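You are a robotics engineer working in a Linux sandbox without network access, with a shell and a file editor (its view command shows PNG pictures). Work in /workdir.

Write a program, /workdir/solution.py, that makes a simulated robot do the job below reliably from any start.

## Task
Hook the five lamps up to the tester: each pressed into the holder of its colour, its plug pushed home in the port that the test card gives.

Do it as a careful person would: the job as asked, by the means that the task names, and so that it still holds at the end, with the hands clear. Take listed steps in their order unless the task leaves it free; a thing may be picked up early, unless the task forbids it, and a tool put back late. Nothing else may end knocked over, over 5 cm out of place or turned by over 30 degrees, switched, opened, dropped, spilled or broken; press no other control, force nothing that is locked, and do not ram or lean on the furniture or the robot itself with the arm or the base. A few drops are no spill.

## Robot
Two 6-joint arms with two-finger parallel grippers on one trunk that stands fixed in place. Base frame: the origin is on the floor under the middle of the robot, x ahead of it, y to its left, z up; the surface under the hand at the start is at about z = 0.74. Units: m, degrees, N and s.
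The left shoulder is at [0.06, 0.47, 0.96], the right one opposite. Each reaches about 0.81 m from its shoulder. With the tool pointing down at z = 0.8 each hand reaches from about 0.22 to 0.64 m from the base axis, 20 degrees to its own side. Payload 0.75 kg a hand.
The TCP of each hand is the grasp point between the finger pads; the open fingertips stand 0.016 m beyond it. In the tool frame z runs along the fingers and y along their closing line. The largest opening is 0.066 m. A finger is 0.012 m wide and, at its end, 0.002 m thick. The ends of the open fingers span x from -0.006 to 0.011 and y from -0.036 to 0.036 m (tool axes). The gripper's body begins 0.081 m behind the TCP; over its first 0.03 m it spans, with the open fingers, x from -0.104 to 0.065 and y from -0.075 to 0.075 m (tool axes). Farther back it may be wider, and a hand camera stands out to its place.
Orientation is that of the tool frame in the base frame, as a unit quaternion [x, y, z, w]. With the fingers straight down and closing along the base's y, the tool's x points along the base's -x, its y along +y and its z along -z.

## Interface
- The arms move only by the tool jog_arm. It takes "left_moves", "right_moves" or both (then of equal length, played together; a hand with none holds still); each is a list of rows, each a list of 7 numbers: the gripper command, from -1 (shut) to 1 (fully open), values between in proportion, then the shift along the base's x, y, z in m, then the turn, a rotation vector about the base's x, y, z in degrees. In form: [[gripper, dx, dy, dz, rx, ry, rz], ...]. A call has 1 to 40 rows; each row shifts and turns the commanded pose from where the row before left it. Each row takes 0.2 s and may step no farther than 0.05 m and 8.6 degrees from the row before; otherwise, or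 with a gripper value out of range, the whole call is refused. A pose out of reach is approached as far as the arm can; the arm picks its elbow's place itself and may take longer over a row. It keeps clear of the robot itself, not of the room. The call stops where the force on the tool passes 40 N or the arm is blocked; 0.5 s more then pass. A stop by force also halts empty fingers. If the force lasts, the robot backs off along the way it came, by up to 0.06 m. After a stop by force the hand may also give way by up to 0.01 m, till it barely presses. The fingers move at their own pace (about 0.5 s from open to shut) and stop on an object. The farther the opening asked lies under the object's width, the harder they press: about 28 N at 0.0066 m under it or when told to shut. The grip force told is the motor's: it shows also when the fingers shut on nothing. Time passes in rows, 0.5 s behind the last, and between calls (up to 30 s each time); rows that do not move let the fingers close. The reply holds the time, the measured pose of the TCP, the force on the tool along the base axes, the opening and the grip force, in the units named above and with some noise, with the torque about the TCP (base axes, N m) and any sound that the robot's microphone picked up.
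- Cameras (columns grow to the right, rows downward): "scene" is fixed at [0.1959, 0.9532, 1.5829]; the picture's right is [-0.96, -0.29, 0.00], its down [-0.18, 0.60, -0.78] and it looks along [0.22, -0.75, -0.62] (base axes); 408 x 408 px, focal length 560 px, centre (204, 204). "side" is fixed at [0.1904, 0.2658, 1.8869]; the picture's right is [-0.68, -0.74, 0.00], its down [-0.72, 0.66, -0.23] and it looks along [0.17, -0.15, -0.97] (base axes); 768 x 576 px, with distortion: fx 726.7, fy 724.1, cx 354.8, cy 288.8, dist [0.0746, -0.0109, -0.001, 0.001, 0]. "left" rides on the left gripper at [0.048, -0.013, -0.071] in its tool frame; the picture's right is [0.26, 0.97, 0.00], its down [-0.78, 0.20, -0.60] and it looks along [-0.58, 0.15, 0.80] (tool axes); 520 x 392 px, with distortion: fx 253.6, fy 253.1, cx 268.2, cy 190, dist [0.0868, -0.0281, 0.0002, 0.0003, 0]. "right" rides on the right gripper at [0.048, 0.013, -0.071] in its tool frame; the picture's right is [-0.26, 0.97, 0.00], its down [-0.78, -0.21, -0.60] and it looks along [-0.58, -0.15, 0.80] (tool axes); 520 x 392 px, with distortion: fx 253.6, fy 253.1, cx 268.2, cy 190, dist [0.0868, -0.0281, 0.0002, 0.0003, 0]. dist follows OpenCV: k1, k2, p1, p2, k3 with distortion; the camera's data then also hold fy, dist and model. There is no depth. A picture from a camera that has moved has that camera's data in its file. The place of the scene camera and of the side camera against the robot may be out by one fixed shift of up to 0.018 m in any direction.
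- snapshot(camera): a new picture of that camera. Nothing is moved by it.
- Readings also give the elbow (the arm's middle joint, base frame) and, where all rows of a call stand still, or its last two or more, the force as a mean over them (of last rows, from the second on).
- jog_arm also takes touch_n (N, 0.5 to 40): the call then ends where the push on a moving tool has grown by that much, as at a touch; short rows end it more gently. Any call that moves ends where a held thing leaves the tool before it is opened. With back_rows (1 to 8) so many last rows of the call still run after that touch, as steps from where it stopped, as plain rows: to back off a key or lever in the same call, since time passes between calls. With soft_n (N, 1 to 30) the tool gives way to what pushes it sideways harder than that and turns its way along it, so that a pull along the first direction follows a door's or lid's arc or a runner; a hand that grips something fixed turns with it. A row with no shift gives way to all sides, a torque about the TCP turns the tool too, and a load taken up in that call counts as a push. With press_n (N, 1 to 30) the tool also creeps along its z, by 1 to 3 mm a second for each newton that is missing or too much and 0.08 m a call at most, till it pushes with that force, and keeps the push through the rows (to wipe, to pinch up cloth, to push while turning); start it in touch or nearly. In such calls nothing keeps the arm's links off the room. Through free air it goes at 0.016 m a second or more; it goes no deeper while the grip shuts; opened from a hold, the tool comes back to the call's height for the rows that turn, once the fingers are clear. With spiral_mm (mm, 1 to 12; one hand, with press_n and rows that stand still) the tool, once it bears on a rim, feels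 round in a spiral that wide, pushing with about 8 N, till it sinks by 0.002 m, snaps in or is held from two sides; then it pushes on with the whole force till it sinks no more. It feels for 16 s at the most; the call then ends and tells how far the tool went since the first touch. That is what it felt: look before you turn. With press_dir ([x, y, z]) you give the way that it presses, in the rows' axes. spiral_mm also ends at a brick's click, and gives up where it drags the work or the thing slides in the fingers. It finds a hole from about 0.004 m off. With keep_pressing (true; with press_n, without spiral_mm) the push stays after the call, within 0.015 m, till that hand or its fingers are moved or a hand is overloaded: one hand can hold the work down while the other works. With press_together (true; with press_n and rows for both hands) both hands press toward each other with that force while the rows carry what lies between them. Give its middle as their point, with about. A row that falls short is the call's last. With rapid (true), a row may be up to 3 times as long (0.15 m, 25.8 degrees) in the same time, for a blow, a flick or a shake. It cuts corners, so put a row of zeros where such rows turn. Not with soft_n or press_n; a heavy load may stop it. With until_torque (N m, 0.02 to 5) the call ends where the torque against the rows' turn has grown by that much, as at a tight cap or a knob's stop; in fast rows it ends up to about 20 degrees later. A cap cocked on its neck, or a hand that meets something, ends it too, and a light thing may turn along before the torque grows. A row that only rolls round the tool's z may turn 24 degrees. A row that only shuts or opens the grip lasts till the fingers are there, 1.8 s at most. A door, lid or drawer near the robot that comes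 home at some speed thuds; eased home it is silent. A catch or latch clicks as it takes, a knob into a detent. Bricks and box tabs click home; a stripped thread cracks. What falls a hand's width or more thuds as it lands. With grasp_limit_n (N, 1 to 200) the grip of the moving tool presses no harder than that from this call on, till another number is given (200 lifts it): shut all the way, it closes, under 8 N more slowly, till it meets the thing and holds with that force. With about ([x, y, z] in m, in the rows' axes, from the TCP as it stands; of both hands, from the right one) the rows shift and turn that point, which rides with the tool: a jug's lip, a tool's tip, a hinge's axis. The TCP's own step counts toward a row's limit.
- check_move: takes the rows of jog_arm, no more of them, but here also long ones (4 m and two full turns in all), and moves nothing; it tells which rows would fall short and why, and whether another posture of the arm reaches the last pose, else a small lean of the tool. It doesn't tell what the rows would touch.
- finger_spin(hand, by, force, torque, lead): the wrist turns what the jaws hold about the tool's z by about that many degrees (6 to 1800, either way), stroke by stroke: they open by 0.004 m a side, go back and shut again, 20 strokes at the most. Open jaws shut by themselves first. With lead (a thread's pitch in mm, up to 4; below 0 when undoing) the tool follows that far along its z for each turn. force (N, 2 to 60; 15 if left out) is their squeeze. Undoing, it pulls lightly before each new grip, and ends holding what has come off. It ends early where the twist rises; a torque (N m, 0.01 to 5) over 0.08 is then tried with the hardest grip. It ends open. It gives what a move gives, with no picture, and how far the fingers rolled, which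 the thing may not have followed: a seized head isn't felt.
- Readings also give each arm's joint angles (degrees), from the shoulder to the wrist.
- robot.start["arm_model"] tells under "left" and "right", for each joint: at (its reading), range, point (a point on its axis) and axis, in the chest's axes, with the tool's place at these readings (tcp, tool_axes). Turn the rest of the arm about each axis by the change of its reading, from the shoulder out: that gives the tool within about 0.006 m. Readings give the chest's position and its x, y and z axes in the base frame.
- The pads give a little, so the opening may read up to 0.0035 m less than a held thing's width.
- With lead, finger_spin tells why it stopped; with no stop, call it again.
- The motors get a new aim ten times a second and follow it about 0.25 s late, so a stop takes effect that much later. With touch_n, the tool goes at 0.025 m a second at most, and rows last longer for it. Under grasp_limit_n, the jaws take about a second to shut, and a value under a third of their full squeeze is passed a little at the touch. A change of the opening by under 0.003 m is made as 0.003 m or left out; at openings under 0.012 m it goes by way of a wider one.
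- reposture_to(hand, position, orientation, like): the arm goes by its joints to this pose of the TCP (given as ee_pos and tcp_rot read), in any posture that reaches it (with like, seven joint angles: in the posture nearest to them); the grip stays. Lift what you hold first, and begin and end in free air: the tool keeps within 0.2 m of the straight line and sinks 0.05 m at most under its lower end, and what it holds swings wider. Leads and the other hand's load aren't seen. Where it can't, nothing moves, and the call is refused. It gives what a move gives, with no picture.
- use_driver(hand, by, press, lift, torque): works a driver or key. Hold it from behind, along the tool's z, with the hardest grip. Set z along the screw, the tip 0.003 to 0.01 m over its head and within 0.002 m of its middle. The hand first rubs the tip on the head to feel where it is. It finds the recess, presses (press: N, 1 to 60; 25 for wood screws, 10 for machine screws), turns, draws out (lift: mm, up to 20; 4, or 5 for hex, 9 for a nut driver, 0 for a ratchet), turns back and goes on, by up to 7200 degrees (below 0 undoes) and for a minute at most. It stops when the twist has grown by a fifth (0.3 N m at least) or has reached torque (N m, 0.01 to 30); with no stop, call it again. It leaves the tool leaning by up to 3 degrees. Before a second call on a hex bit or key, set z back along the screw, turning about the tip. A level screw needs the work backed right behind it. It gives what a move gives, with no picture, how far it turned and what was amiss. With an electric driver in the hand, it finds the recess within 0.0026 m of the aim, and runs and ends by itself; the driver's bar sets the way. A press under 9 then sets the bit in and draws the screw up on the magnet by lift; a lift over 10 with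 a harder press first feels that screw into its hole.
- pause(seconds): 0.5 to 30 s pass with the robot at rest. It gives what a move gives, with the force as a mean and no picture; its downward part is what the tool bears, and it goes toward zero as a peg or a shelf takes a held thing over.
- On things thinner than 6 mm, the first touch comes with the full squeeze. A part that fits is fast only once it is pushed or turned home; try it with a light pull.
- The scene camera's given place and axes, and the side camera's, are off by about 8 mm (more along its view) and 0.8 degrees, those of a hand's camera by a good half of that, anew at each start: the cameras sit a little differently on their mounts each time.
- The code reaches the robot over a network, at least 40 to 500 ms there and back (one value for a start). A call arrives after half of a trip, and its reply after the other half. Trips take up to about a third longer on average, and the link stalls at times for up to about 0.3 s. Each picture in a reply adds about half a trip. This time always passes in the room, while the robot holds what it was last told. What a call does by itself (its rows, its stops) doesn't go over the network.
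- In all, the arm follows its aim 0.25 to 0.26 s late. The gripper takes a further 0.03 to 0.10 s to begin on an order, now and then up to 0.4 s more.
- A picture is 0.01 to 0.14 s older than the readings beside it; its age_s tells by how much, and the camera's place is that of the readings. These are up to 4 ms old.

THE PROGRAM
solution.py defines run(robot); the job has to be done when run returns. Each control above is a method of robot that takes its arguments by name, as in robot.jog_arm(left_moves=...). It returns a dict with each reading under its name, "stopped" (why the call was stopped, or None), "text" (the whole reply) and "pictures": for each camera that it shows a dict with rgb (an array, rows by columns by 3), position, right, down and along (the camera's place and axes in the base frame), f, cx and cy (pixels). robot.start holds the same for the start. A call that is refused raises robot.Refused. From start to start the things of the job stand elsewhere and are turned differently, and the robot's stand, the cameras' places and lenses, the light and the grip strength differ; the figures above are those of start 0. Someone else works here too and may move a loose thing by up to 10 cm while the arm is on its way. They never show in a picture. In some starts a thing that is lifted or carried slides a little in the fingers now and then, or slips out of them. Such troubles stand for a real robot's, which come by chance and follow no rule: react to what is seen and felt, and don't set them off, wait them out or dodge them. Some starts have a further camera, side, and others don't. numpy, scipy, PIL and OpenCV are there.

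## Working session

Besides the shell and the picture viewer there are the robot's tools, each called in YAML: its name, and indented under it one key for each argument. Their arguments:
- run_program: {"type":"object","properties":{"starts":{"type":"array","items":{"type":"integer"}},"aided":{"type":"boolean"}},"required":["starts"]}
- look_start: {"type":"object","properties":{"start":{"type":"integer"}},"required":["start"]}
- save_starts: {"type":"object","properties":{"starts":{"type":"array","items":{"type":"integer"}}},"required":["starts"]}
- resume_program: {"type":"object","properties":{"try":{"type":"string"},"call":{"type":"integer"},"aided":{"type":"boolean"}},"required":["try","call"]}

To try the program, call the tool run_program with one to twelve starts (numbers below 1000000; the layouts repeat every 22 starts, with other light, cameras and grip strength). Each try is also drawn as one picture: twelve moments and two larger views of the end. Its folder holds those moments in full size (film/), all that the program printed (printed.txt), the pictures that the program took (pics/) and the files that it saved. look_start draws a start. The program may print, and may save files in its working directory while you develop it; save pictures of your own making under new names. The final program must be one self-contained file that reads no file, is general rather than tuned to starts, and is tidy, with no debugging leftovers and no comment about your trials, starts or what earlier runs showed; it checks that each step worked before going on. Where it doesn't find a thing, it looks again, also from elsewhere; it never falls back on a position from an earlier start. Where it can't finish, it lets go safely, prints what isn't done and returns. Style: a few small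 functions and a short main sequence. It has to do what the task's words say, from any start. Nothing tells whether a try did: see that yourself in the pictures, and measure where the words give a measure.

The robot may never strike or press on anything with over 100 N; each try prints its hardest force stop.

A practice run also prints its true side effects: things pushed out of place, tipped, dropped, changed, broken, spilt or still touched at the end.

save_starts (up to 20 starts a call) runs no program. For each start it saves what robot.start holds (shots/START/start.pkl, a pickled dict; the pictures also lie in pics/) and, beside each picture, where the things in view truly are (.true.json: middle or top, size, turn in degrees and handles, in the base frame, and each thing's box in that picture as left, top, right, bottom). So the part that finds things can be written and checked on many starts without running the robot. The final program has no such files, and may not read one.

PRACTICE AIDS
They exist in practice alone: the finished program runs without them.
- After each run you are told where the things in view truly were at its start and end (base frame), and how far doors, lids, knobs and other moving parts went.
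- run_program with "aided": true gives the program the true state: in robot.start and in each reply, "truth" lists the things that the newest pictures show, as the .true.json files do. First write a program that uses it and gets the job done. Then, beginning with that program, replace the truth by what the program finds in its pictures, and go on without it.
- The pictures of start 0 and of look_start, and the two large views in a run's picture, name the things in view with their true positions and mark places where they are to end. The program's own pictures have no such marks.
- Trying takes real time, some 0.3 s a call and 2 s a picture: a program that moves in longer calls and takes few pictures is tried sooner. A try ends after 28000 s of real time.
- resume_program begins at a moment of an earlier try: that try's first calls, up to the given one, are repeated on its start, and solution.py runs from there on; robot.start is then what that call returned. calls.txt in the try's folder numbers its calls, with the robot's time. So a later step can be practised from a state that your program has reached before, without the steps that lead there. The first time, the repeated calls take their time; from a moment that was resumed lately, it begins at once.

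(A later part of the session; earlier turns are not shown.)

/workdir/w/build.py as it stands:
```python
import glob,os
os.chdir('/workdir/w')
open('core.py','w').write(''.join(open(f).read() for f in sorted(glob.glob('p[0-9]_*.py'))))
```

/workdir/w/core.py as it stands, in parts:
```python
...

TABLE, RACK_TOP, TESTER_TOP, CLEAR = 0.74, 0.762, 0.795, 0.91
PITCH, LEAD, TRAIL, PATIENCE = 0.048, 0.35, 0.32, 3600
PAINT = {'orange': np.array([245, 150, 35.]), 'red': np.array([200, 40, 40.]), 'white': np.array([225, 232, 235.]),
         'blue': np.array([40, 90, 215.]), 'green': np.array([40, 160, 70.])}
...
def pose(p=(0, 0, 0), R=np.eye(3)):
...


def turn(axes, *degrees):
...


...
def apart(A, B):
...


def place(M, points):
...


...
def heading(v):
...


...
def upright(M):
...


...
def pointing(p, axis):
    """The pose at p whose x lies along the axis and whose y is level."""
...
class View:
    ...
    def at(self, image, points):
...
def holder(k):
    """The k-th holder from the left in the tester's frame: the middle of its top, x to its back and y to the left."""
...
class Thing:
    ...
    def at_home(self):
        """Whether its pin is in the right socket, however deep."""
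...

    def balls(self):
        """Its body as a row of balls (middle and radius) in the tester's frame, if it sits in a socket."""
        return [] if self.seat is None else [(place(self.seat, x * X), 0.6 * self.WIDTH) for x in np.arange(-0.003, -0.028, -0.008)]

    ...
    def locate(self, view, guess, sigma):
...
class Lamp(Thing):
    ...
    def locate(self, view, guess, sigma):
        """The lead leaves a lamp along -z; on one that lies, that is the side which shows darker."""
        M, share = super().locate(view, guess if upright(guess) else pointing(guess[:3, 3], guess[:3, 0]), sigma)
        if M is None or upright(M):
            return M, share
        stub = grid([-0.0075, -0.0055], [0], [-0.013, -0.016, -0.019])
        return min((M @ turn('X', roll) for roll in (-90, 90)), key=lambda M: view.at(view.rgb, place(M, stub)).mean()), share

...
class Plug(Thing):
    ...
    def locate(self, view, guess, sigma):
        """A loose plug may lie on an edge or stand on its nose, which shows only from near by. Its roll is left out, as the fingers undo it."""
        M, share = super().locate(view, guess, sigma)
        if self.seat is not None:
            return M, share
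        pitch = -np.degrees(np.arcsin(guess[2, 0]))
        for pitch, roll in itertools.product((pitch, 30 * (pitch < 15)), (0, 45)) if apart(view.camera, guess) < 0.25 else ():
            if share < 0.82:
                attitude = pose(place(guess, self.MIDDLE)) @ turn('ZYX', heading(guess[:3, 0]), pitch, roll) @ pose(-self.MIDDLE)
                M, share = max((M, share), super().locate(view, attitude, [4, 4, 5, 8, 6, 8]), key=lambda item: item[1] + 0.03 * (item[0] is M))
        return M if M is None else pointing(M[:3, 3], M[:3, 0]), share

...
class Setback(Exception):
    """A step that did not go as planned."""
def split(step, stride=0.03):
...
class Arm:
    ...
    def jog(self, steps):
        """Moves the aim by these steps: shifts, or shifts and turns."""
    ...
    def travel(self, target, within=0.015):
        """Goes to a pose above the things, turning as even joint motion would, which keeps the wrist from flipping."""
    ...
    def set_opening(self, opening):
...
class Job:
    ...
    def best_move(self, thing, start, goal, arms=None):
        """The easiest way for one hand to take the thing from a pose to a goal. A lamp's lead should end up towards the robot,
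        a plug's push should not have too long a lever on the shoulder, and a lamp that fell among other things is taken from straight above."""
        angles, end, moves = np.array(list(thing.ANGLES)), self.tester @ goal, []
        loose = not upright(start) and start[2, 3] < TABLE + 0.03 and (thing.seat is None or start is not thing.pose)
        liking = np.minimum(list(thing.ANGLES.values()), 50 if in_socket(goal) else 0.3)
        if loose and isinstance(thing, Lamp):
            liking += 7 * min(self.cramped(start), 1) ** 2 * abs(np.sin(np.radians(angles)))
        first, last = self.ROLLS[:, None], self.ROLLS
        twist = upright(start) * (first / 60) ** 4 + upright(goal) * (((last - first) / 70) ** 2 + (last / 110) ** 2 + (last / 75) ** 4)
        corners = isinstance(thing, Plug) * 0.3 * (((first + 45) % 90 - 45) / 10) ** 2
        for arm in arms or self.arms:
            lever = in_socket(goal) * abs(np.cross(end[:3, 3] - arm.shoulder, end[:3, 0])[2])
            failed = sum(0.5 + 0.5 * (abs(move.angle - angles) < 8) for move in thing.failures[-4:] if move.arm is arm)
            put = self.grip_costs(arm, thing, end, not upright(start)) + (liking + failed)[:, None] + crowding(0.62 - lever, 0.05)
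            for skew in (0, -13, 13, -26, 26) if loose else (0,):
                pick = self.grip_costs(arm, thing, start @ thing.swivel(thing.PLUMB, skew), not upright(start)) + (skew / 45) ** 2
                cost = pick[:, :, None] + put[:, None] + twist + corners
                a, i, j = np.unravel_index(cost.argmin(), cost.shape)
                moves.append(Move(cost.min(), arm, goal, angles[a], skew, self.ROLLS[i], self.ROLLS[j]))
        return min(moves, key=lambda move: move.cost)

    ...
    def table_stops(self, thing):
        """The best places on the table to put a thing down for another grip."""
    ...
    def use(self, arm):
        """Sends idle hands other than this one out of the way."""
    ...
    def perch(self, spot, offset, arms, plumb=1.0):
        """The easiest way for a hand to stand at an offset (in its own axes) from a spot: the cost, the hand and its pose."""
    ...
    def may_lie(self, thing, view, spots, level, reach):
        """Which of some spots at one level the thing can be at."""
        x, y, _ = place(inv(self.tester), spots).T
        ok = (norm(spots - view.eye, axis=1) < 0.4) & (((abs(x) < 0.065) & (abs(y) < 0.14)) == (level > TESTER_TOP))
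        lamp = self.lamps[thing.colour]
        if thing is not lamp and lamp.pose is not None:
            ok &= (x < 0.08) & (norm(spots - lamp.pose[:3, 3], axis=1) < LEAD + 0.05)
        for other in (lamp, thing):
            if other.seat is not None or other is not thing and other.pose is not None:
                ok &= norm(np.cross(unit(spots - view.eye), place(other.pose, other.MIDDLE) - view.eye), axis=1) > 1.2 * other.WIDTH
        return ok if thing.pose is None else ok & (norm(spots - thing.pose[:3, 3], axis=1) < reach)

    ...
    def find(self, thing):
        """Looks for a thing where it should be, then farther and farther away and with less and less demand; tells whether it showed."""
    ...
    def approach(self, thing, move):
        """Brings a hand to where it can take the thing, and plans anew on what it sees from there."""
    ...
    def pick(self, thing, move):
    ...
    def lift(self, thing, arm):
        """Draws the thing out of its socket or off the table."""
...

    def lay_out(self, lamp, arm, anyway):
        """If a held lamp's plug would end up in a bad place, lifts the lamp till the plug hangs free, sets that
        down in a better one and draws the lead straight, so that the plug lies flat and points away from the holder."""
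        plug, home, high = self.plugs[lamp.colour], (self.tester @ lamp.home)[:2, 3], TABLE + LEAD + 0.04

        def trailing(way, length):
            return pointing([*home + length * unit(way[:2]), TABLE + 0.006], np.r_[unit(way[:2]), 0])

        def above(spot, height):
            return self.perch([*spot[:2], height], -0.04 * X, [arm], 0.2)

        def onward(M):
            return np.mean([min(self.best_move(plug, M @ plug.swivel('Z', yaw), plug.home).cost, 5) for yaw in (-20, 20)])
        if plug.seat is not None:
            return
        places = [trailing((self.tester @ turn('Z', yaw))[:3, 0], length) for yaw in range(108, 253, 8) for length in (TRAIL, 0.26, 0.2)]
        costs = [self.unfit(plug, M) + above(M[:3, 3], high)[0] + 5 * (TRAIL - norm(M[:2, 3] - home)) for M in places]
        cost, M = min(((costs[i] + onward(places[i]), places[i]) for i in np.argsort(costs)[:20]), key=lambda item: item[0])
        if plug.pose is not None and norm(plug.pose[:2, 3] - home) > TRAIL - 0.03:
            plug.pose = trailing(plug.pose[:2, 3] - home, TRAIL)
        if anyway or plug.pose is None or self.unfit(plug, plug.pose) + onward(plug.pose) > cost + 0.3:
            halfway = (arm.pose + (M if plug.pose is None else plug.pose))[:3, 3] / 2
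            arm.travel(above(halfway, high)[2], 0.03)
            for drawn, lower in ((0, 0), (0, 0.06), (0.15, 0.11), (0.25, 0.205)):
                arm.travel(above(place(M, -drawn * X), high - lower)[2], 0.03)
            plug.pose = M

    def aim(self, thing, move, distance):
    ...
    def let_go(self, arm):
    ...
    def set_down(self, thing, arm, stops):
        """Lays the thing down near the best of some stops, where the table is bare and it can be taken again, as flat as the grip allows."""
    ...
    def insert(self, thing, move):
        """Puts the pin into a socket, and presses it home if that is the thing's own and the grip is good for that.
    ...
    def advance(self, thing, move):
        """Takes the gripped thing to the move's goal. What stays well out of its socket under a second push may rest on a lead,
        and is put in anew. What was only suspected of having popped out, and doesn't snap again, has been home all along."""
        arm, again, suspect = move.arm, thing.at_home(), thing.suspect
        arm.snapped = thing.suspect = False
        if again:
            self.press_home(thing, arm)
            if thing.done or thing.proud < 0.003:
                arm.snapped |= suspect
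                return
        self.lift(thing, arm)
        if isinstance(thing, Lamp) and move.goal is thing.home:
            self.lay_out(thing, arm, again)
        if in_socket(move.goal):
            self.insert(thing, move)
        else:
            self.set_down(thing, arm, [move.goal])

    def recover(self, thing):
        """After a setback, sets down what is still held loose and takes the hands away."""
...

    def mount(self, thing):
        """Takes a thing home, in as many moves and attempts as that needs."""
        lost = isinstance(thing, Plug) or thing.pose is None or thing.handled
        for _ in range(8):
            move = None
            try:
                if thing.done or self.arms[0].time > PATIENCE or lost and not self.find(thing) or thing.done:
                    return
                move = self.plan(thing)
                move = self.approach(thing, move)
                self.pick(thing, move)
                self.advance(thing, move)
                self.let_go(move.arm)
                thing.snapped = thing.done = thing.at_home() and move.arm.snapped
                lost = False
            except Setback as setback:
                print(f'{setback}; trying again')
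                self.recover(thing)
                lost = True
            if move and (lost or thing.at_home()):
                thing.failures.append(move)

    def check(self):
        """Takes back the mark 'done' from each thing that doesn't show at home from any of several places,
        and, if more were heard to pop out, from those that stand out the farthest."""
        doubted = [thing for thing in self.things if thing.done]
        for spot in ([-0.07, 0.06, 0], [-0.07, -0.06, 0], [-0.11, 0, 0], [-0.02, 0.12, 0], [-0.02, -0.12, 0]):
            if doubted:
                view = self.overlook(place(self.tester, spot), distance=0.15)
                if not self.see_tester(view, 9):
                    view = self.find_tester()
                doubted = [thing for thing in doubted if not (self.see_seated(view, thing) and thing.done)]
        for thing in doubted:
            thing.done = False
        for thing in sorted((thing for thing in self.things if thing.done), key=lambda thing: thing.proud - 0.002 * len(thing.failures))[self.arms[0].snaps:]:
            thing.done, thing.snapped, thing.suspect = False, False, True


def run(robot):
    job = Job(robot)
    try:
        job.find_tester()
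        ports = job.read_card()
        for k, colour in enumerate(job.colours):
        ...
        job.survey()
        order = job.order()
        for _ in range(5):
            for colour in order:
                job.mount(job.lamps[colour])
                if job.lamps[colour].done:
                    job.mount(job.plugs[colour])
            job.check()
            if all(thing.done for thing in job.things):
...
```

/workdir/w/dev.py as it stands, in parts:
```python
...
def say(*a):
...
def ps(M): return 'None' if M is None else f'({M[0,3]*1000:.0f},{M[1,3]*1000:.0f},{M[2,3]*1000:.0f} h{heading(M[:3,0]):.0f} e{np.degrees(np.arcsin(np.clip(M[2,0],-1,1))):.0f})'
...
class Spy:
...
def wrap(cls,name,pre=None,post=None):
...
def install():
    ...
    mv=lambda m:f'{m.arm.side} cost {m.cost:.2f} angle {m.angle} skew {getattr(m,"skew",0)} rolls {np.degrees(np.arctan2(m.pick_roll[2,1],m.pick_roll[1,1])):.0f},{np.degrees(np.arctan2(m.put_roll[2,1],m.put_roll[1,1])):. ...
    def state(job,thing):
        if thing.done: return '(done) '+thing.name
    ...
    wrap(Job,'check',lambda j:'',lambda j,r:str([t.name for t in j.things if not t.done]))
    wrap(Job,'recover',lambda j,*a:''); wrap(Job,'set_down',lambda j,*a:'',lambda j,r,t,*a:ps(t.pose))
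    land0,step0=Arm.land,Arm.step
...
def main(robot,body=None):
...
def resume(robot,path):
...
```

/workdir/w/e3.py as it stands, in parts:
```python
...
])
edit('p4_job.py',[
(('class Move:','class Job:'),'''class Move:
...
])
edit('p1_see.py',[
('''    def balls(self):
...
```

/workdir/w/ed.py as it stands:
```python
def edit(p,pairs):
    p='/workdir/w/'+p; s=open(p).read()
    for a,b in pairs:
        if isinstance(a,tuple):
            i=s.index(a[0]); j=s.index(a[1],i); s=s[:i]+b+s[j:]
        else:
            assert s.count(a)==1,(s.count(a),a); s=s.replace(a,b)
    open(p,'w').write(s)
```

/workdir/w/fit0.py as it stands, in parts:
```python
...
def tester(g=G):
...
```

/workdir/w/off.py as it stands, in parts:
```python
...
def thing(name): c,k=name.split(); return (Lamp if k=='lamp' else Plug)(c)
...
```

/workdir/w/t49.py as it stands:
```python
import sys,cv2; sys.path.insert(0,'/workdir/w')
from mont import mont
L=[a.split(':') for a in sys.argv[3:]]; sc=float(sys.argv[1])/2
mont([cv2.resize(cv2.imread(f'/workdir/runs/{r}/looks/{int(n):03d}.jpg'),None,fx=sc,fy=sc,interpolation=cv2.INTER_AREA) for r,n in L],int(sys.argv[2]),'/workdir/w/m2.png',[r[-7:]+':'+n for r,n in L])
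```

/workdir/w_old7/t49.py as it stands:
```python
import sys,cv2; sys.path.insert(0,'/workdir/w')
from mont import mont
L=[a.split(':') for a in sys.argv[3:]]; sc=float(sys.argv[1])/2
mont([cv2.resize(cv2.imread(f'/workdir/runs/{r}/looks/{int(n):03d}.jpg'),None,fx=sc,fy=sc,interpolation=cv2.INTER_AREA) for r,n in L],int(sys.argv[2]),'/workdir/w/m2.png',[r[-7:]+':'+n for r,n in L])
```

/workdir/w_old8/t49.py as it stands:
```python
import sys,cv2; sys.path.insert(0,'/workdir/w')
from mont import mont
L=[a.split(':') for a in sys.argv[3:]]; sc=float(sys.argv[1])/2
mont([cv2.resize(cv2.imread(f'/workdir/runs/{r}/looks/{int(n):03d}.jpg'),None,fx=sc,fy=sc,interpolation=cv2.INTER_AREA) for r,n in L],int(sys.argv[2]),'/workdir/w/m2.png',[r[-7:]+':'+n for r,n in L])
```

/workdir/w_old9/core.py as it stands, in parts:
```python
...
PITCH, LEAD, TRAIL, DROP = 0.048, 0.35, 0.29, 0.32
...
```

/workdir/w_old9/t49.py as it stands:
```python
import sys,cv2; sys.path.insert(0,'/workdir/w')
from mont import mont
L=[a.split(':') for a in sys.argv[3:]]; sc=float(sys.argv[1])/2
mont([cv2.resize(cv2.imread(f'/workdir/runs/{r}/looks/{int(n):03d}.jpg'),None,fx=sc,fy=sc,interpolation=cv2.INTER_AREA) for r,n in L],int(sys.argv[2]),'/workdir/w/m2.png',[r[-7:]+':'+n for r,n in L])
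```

```bash
cd /workdir && grep -l "left the tool" runs/*/log.txt | tr '\n' ' '; ls runs/0[3-5]*/log.txt | wc -l; python3 w/t49.py 0.9 3 059_start301:63 059_start302:26 059_start302:27 059_start306:40 059_start320:36 059_start320:37
```

```text
runs/027_start10/log.txt runs/030_start3/log.txt runs/030_start5/log.txt runs/036_start8/log.txt runs/039_start146/log.txt runs/054_start11414/log.txt runs/059_start301/log.txt 118
```

View /workdir/w/m2.png

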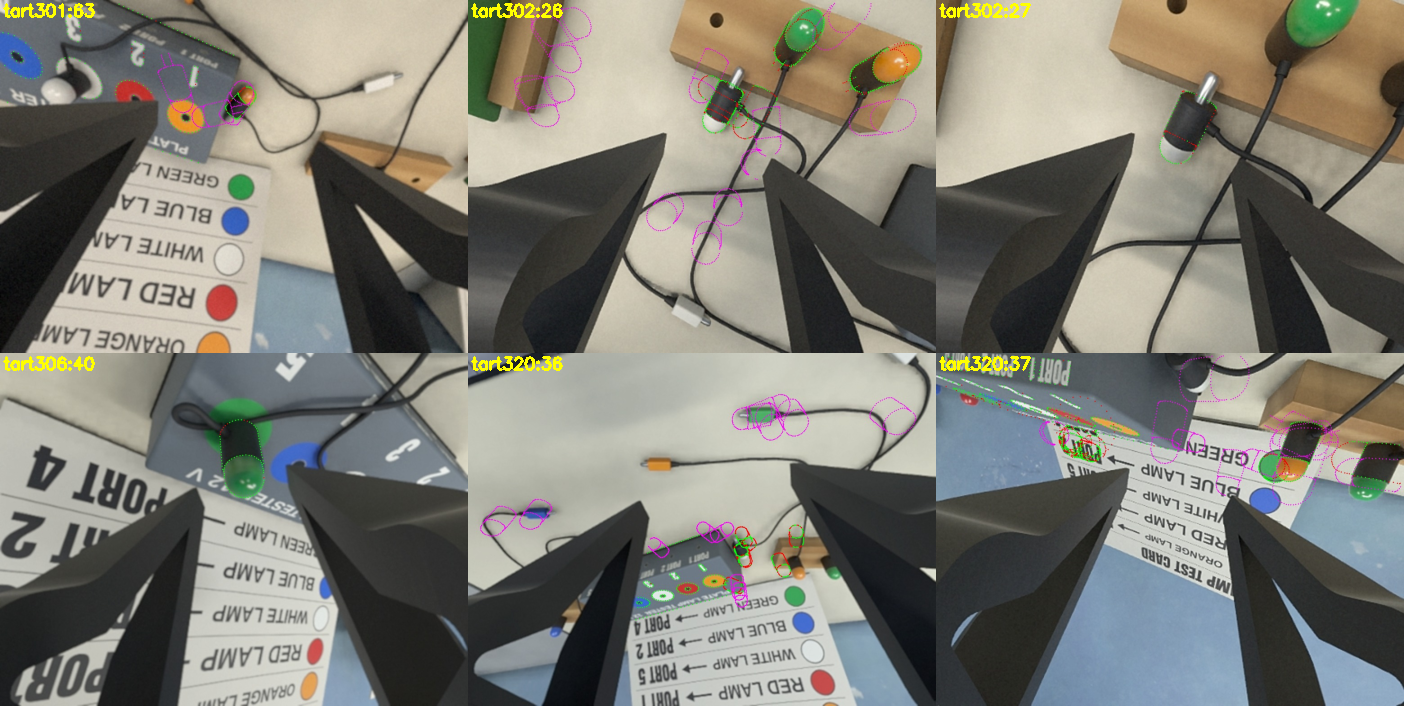

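```bash
cd /workdir/w && python3 - <<'EOF'
from ed import edit
edit('p1_see.py',[
('''        """The lead leaves a lamp along -z; on one that lies, that is the side which shows darker."""
        M, share = super().locate(view, guess if upright(guess) else pointing(guess[:3, 3], guess[:3, 0]), sigma)
''','''        """A lamp that has fallen may lean on something. Its lead leaves it along -z, on the side which shows darker."""
        M, share = super().locate(view, guess if upright(guess) else pointing(guess[:3, 3], guess[:3, 0]), sigma)
        for pitch in (-27, 20):
            if M is not None and not upright(M) and share < 0.75:
                M, share = max((M, share), super().locate(view, self.tipped(M, pitch, 0), sigma), key=lambda item: item[1] + 0.03 * (item[0] is M))
'''),
('''                attitude = pose(place(guess, self.MIDDLE)) @ turn('ZYX', heading(guess[:3, 0]), pitch, roll) @ pose(-self.MIDDLE)
                M, share = max((M, share), super().locate(view, attitude, [4, 4, 5, 8, 6, 8]), key''','''                M, share = max((M, share), super().locate(view, self.tipped(guess, pitch, roll), [4, 4, 5, 8, 6, 8]), key'''),
('''    def balls(self):''','''    def tipped(self, M, pitch, roll):
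        """The pose M with another pitch and roll."""
        return pose(place(M, self.MIDDLE)) @ turn('ZYX', heading(M[:3, 0]), pitch, roll) @ pose(-self.MIDDLE)

    def balls(self):'''),
("TABLE, RACK_TOP, TESTER_TOP, CLEAR = 0.74, 0.762, 0.795, 0.91","TABLE, RACK_TOP, TESTER_TOP, CLEAR, ALOFT = 0.74, 0.762, 0.795, 0.91, 1.13")])
edit('p4_job.py',[
("start[2, 3] < TABLE + 0.03 and","start[2, 3] < RACK_TOP + thing.WIDTH and"),
('''        lamp = self.lamps[thing.colour]
        if thing is not lamp and lamp.pose is not None:
            ok &= (x < 0.08)''','''        ok &= (level > RACK_TOP) | (x < 0.08) | (abs(y) > 0.15)
        lamp = self.lamps[thing.colour]
        if thing is not lamp and lamp.pose is not None:
            ok &= (x < 0.08)'''),
('''    def lay_out(self, lamp, arm, anyway):
        """If a held lamp's plug would end up in a bad place, lifts the lamp till the plug hangs free, sets that
        down in a better one and draws the lead straight, so that the plug lies flat and points away from the holder."""
        plug, home, high = self.plugs[lamp.colour], (self.tester @ lamp.home)[:2, 3], TABLE + LEAD + 0.04
''','''    def aloft(self, arm, M, lower=0):
        """The easiest way for a hand to hold one end of a lead so that the other hangs over pose M."""
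        return self.perch([*M[:2, 3], ALOFT - lower], -0.04 * X, [arm], 0.2)

    def dangle(self, arm, end, M):
        """Lifts the held end of a lead till its other end hangs free, sets that down at pose M and draws the lead straight, so that it lies flat."""
        arm.travel(self.aloft(arm, (arm.pose + (M if end.pose is None else end.pose)) / 2, -0.05 * isinstance(end, Lamp))[2], 0.03)
        for drawn, lower in ((0, 0), (0, 0.06), (0.15, 0.11), (0.25, 0.205)):
            arm.travel(self.aloft(arm, M @ pose(-drawn * X), lower)[2], 0.03)
        end.pose = M

    def lay_out(self, lamp, arm, anyway):
        """If a held lamp's plug would end up in a bad place, takes it by the lead to a better one, where it points away from the holder."""
        plug, home = self.plugs[lamp.colour], (self.tester @ lamp.home)[:2, 3]
'''),
('''        def above(spot, height):
            return self.perch([*spot[:2], height], -0.04 * X, [arm], 0.2)

''',''),
("above(M[:3, 3], high)[0]","self.aloft(arm, M)[0]"),
('''            halfway = (arm.pose + (M if plug.pose is None else plug.pose))[:3, 3] / 2
            arm.travel(above(halfway, high)[2], 0.03)
            for drawn, lower in ((0, 0), (0, 0.06), (0.15, 0.11), (0.25, 0.205)):
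                arm.travel(above(place(M, -drawn * X), high - lower)[2], 0.03)
            plug.pose = M
''','''            self.dangle(arm, plug, M)
'''),
("if thing.done or thing.proud < 0.003:","if thing.done or thing.proud < (0.003 if suspect or isinstance(thing, Plug) else 0.0016):"),
('''    def mount(self, thing):
        """Takes a thing home, in as many moves and attempts as that needs."""
''','''    def mount(self, thing, setbacks=8):
        """Takes a thing home, in as many moves as that needs, unless it meets this many setbacks."""
'''),
('''                if thing.done or self.arms[0].time > PATIENCE or lost''','''                if thing.done or not setbacks or self.arms[0].time > PATIENCE or lost'''),
('''                thing.snapped = thing.done = thing.at_home() and move.arm.snapped
''','''                thing.suspect = thing.done and not move.arm.snapped
                thing.snapped = thing.done = thing.at_home() and move.arm.snapped
'''),
('''                self.recover(thing)
                lost = True
''','''                self.recover(thing)
                lost, setbacks = True, setbacks - 1
'''),
('''    def check(self):''','''    def fish_out(self, lamp, plug):
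        """Takes the plug of a fallen lamp that no hand gets at, lifts the lamp out by the lead and lays both down in the open."""
        lamp.pose, lamp.failures = None, []
        try:
            if self.find(plug):
                stops = self.table_stops(plug)
                move = self.approach(plug, min((self.best_move(plug, plug.pose, stop) for stop in stops), key=lambda move: move.cost))
                self.pick(plug, move)
                self.lift(plug, move.arm)
                self.dangle(move.arm, lamp, pointing((self.tester @ self.table_stops(lamp)[0])[:3, 3], -np.sign(move.arm.shoulder[1]) * Y))
                self.set_down(plug, move.arm, [stop for stop in stops if 0.1 < apart(self.tester @ stop, lamp.pose) < 0.27] or stops)
                self.let_go(move.arm)
        except Setback as setback:
            print(setback)
            self.recover(plug)

    def hook_up(self, lamp, plug):
        self.mount(lamp, 4)
        if lamp.handled and lamp.seat is None and not (lamp.pose is not None and upright(lamp.pose)) and self.arms[0].time < PATIENCE:
            self.fish_out(lamp, plug)
        self.mount(lamp, 4)
        if lamp.done:
            self.mount(plug)

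    def check(self):'''),
('''                job.mount(job.lamps[colour])
                if job.lamps[colour].done:
                    job.mount(job.plugs[colour])
''','''                job.hook_up(job.lamps[colour], job.plugs[colour])
''')])
edit('dev.py',[("    def state(job,thing):","    def state(job,thing,*x):"),("    wrap(Job,'recover',","    wrap(Job,'fish_out',lambda j,*a:'',lambda j,r,l,p:ps(l.pose)+ps(p.pose)); wrap(Job,'recover',")])
EOF
cd .. && python3 w/build.py && python3 w/lint.py && ls runs/059_start30[126]/state* runs/059_start320/state* | tr '\n' ' ' && cat > solution.py <<'EOF'
import sys; sys.path.insert(0,'/workdir/w')
import dev, os, glob
from core import *
CASES={301:('059',1,'orange',[0.5,0.15]),302:('059',0,'white',[0.46,0.3]),320:('059',0,'white',[0.52,0]),306:('059',1,'green',None),11414:('054',369,'white',[0.46,0.33])}
def body(robot):
    s=int(os.getcwd().split('start')[-1]); run,k,c,at=CASES[s]
    n=k if k>9 else sorted(int(f.split('_')[-1][:-4]) for f in glob.glob(f'/workdir/runs/{run}_start{s}/state_*'))[k]
    job=dev.resume(robot,f'{run}_start{s}/state_{n}.pkl')
    t=job.lamps[c]; t.handled=True
    if at: t.pose=pose([*at,TABLE])
    else: t.seat=t.home; t.pose=job.tester@t.home
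    if s in (320,11414): job.fish_out(t,job.plugs[c])
    job.hook_up(t,job.plugs[c]); dev.say('RESULT',t.done,job.plugs[c].done)
    job.use(None)
def run(robot): dev.MAXCALLS=260; dev.main(robot,body)
EOF
cat > w/dl.sh <<'EOF'
for d in runs/$1; do echo "## $d"; grep -E "RESULT|DROPPED|SETBACK|find ->|approach ->|ABORT|Error|push |fish_out|laid" $d/log.txt | sed 's/^ *\([0-9]*\) *[0-9]* */\1 /; s/ goal.*//; s/ rel .*//; s/\(push [A-Z]*\).*/\1/; s/approach -> //; s/DROPPED at.*/DROP/; s/!! SETBACK/!/; s/ cost//; s/ angle / a/; s/ skew / s/; s/ rolls / r/; s/find -> //; s/0\.\([0-9][0-9][0-9]\)/\1/g' | grep -v "! dropped" | cut -c1-80 | tr '\n' '|'; echo; done
EOF
```

```text
finger_model unused {'eye'}
read_digits unused {'middle'}
unknown attrs set()
never used set()
1474 lines, longest 190
runs/059_start301/state_196.pkl runs/059_start301/state_20.pkl runs/059_start302/state_123.pkl runs/059_start302/state_40.pkl runs/059_start306/state_18.pkl runs/059_start306/state_87.pkl runs/059_start320/state_243.pkl runs/059_start320/state_33.pkl 
```

resume_program:
  try: "059_start301"
  call: 213
  aided: true

```text
start 301: the program ran to its end; ended at 1095 s after 159 calls; force stops 0; side effects: none; picture: runs/060_start301/film.png
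truly, at the start (base frame, m): orange lamp lead middle [0.42, 0.223, 0.747]; orange plate lamp middle [0.54, 0.295, 0.774], turned -81.0 degrees; orange lamp plug middle [0.405, 0.07, 0.746], turned -82.0 degrees; red lamp lead middle [0.41, -0.21, 0.747]; red plate lamp middle [0.558, -0.252, 0.774], turned -97.0 degrees; red lamp plug middle [0.352, -0.081, 0.746], turned -104.0 degrees; white lamp lead middle [0.36, 0.369, 0.747]; white plate lamp middle [0.523, 0.404, 0.774], turned -81.0 degrees; white lamp plug middle [0.261, 0.269, 0.746], turned 72.0 degrees; blue lamp lead middle [0.388, -0.279, 0.747]; blue plate lamp middle [0.552, -0.307, 0.774], turned -97.0 degrees; blue lamp plug middle [0.285, -0.184, 0.746], turned 116.0 degrees; green lamp lead middle [0.385, 0.3, 0.747]; green plate lamp middle [0.532, 0.349, 0.774], turned -81.0 degrees; green lamp plug middle [0.333, 0.169, 0.746], turned -73.0 degrees; lamp tester middle [0.501, 0.01, 0.768], turned -95.0 degrees
truly, at the end (base frame, m): orange lamp lead middle [0.43, 0.029, 0.799]; orange plate lamp middle [0.509, 0.106, 0.807], turned -92.0 degrees; orange lamp plug middle [0.433, 0.016, 0.766], turned -95.0 degrees; red lamp lead middle [0.41, -0.21, 0.747]; red plate lamp middle [0.558, -0.252, 0.774], turned -97.0 degrees; red lamp plug middle [0.352, -0.081, 0.746], turned 177.0 degrees; white lamp lead middle [0.485, 0.144, 0.781]; white plate lamp middle [0.501, 0.01, 0.807], turned -88.0 degrees; white lamp plug middle [0.444, 0.302, 0.746], turned -151.0 degrees; blue lamp lead middle [0.388, -0.279, 0.747]; blue plate lamp middle [0.552, -0.307, 0.774], turned -97.0 degrees; blue lamp plug middle [0.285, -0.184, 0.746], turned 116.0 degrees; green lamp lead middle [0.386,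 0.301, 0.747]; green plate lamp middle [0.534, 0.348, 0.774], turned -86.0 degrees; green lamp plug middle [0.333, 0.169, 0.746], turned -82.0 degrees; fixings packet middle [0.285, 0.47, 0.75], turned -4.0 degrees
```

resume_program:
  try: "054_start11414"
  call: 381
  aided: true

```text
start 11414: the program ran to its end; ended at 1374 s after 224 calls; force stops 0; side effects: none; picture: runs/061_start11414/film.png
truly, at the start (base frame, m): orange lamp lead middle [0.421, 0.161, 0.747]; orange plate lamp middle [0.534, 0.245, 0.774], turned -75.0 degrees; orange lamp plug middle [0.422, 0.006, 0.746], turned -76.0 degrees; red lamp lead middle [0.444, -0.241, 0.747]; red plate lamp middle [0.585, -0.306, 0.774], turned -105.0 degrees; red lamp plug middle [0.406, -0.106, 0.746], turned -112.0 degrees; white lamp lead middle [0.347, 0.3, 0.747]; white plate lamp middle [0.505, 0.351, 0.774], turned -75.0 degrees; white lamp plug middle [0.259, 0.19, 0.746], turned 77.0 degrees; blue lamp lead middle [0.412, -0.307, 0.747]; blue plate lamp middle [0.57, -0.359, 0.774], turned -105.0 degrees; blue lamp plug middle [0.324, -0.197, 0.746], turned 108.0 degrees; green lamp lead middle [0.378, 0.234, 0.747]; green plate lamp middle [0.519, 0.298, 0.774], turned -75.0 degrees; green lamp plug middle [0.34, 0.098, 0.746], turned -67.0 degrees; lamp tester middle [0.517, -0.038, 0.768], turned -94.0 degrees
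truly, at the end (base frame, m): orange lamp lead middle [0.423, 0.072, 0.763]; orange plate lamp middle [0.538, 0.066, 0.807], turned -107.0 degrees; orange lamp plug middle [0.449, -0.012, 0.766], turned -97.0 degrees; red lamp lead middle [0.475, 0.047, 0.785]; red plate lamp middle [0.527, 0.019, 0.807], turned -74.0 degrees; red lamp plug middle [0.47, 0.082, 0.766], turned 114.0 degrees; white lamp lead middle [0.457, -0.078, 0.789]; white plate lamp middle [0.516, -0.028, 0.807], turned 71.0 degrees; white lamp plug middle [0.427, -0.105, 0.766], turned -105.0 degrees; blue lamp lead middle [0.4, -0.013, 0.764]; blue plate lamp middle [0.504, -0.075, 0.807], turned -118.0 degrees; blue lamp plug middle [0.46, 0.035, 0.766], turned -106.0 degrees; green lamp lead middle [0.455, -0.027, 0.789]; green plate lamp middle [0.493, -0.121, 0.807], turned -121.0 degrees; green lamp plug middle [0.437, -0.058, 0.766], turned 77.0 degrees; brown kit mailer right inner wall middle [0.365, 0.508, 0.741], turned to 0.0 degrees (shut 90.0, open 0.0)
truly, parts that move: brown kit mailer right inner wall turns from 90 (shut) to 0 (open) degrees: 0 at the start, 0 to 0 on the way, 0 at the end
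```

```bash
cd /workdir && cp solution.py w/fishtest.py; bash w/dl.sh '06[01]_*'
```

```text
## runs/060_start301
3 (523,162,744 h-26 e1) true [502, 155, 751] tilt 90|9 ! no hand can get at the orange lamp|13 (522,163,744 h-26 e1) true [502, 155, 751] tilt 90|19 ! no hand can get at the orange lamp|23 (522,163,745 h-26 e0) true [502, 155, 751] tilt 90|25 ! no hand can get at the orange lamp|28 (522,162,745 h-27 e2) true [502, 155, 751] tilt 90|30 ! no hand can get at the orange lamp|31 fish_out |33 (424,83,737 h-119 e1) true [415, 082, 746] tilt 90|35 left 1.54 a180 s-13 r-170,-180|55 fish_out -> (328,30,747 h-90 e-0)(333,-51,745 h-5 e3)|58 (364,89,751 h172 e2) true [358, 078, 751] tilt 90|60 left 0.87 a180 s0 r90,-180|77 left 2.44 a150 s0 r90,60|100 left 1.13 a115 s0 r20,10|109 push SNAP|114 (299,8,743 h142 e1) true [291, -0.02, 746] tilt 90|116 right 1.27 a25 s0 r0,20|156 push SNAP|158 RESULT True True|
## runs/061_start11414
1 fish_out |3 (257,159,743 h-68 e-0) true [268, 193, 746] tilt 90|5 left 0.91 a-15 s26 r0,0|21 fish_out -> (295,3,762 h-90 e-0)(290,85,753 h40 e-4)|27 (354,44,753 h-39 e7) true [363, 072, 752] tilt 99|30 left 5.32 a150 s0 r-90,0|39 ! the fingers did not get round the white lamp|43 (356,45,755 h-40 e8) true [363, 072, 752] tilt 99|46 left 6.56 a150 s0 r-90,0|55 ! the fingers did not get round the white lamp|59 (357,45,754 h-39 e8) true [363, 072, 752] tilt 99|62 left 7.36 a150 s0 r-90,0|71 ! the fingers did not get round the white lamp|75 (358,46,754 h-39 e8) true [363, 072, 752] tilt 99|78 left 8.40 a150 s0 r-90,0|87 ! the fingers did not get round the white lamp|88 fish_out |91 (279,69,736 h35 e-16) true [279, 084, 0.75] tilt 71|93 left 0.64 a-15 s0 r0,0|110 fish_out -> (287,4,757 h-90 e-0)(319,124,749 h39 e-4)|112 (312,-4,751 h-8 e-2) true [319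, 018, 751] tilt 90|114 ! the white lamp is not where it was|117 (334,9,750 h-11 e-1) true [319, 018, 751] tilt 90|119 right 1.20 a180 s0 r90,-180|135 right 3.58 a145 s0 r90,-10|156 right 2.04 a125 s0 r10,-10|167 push SNAP|172 (330,-16,746 h132 e4) true [335, 006, 746] tilt 90|175 right 0.71 a30 s-13 r0,0|180 ! the white plug was not gripped 066 0.0|185 (317,-6,738 h131 e-2) true [335, 006, 746] tilt 90|188 right 1.42 a20 s-13 r0,10|221 push SNAP|223 RESULT True True|
```

```bash
cd /workdir && cat > solution.py <<'EOF'
import sys; sys.path.insert(0,'/workdir/w')
import dev, os, core
from core import *
def body(robot):
    rng=np.random.default_rng(int(os.getcwd().split('start')[-1])); C=list(PAINT)
    todo={rng.choice(C)+' lamp'}|{c+' plug' for c in rng.choice(C,2,replace=False)}
    t0=Arm.travel
    def travel(a,target,*x):
        name=getattr(dev.S,'name','')
        if name in todo and a.held is not None:
            todo.remove(name); s=rng.uniform(0.1,1); M=target.copy(); M[:3,3]=a.pose[:3,3]+s*(target-a.pose)[:3,3]; M[2,3]=max(M[2,3],CLEAR)
            t0(a,M); a.set_opening(0.06); a.jog([0*X]*3); a.set_opening(0); dev.say('DROPPED',name); raise Setback('dropped')
        return t0(a,target,*x)
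    Arm.travel=travel
    core.run(robot)
def run(robot): dev.MAXSET=26; dev.MAXCALLS=1000; dev.main(robot,body)
EOF
cp solution.py w/drop2.py
```

```text
(no output)
```

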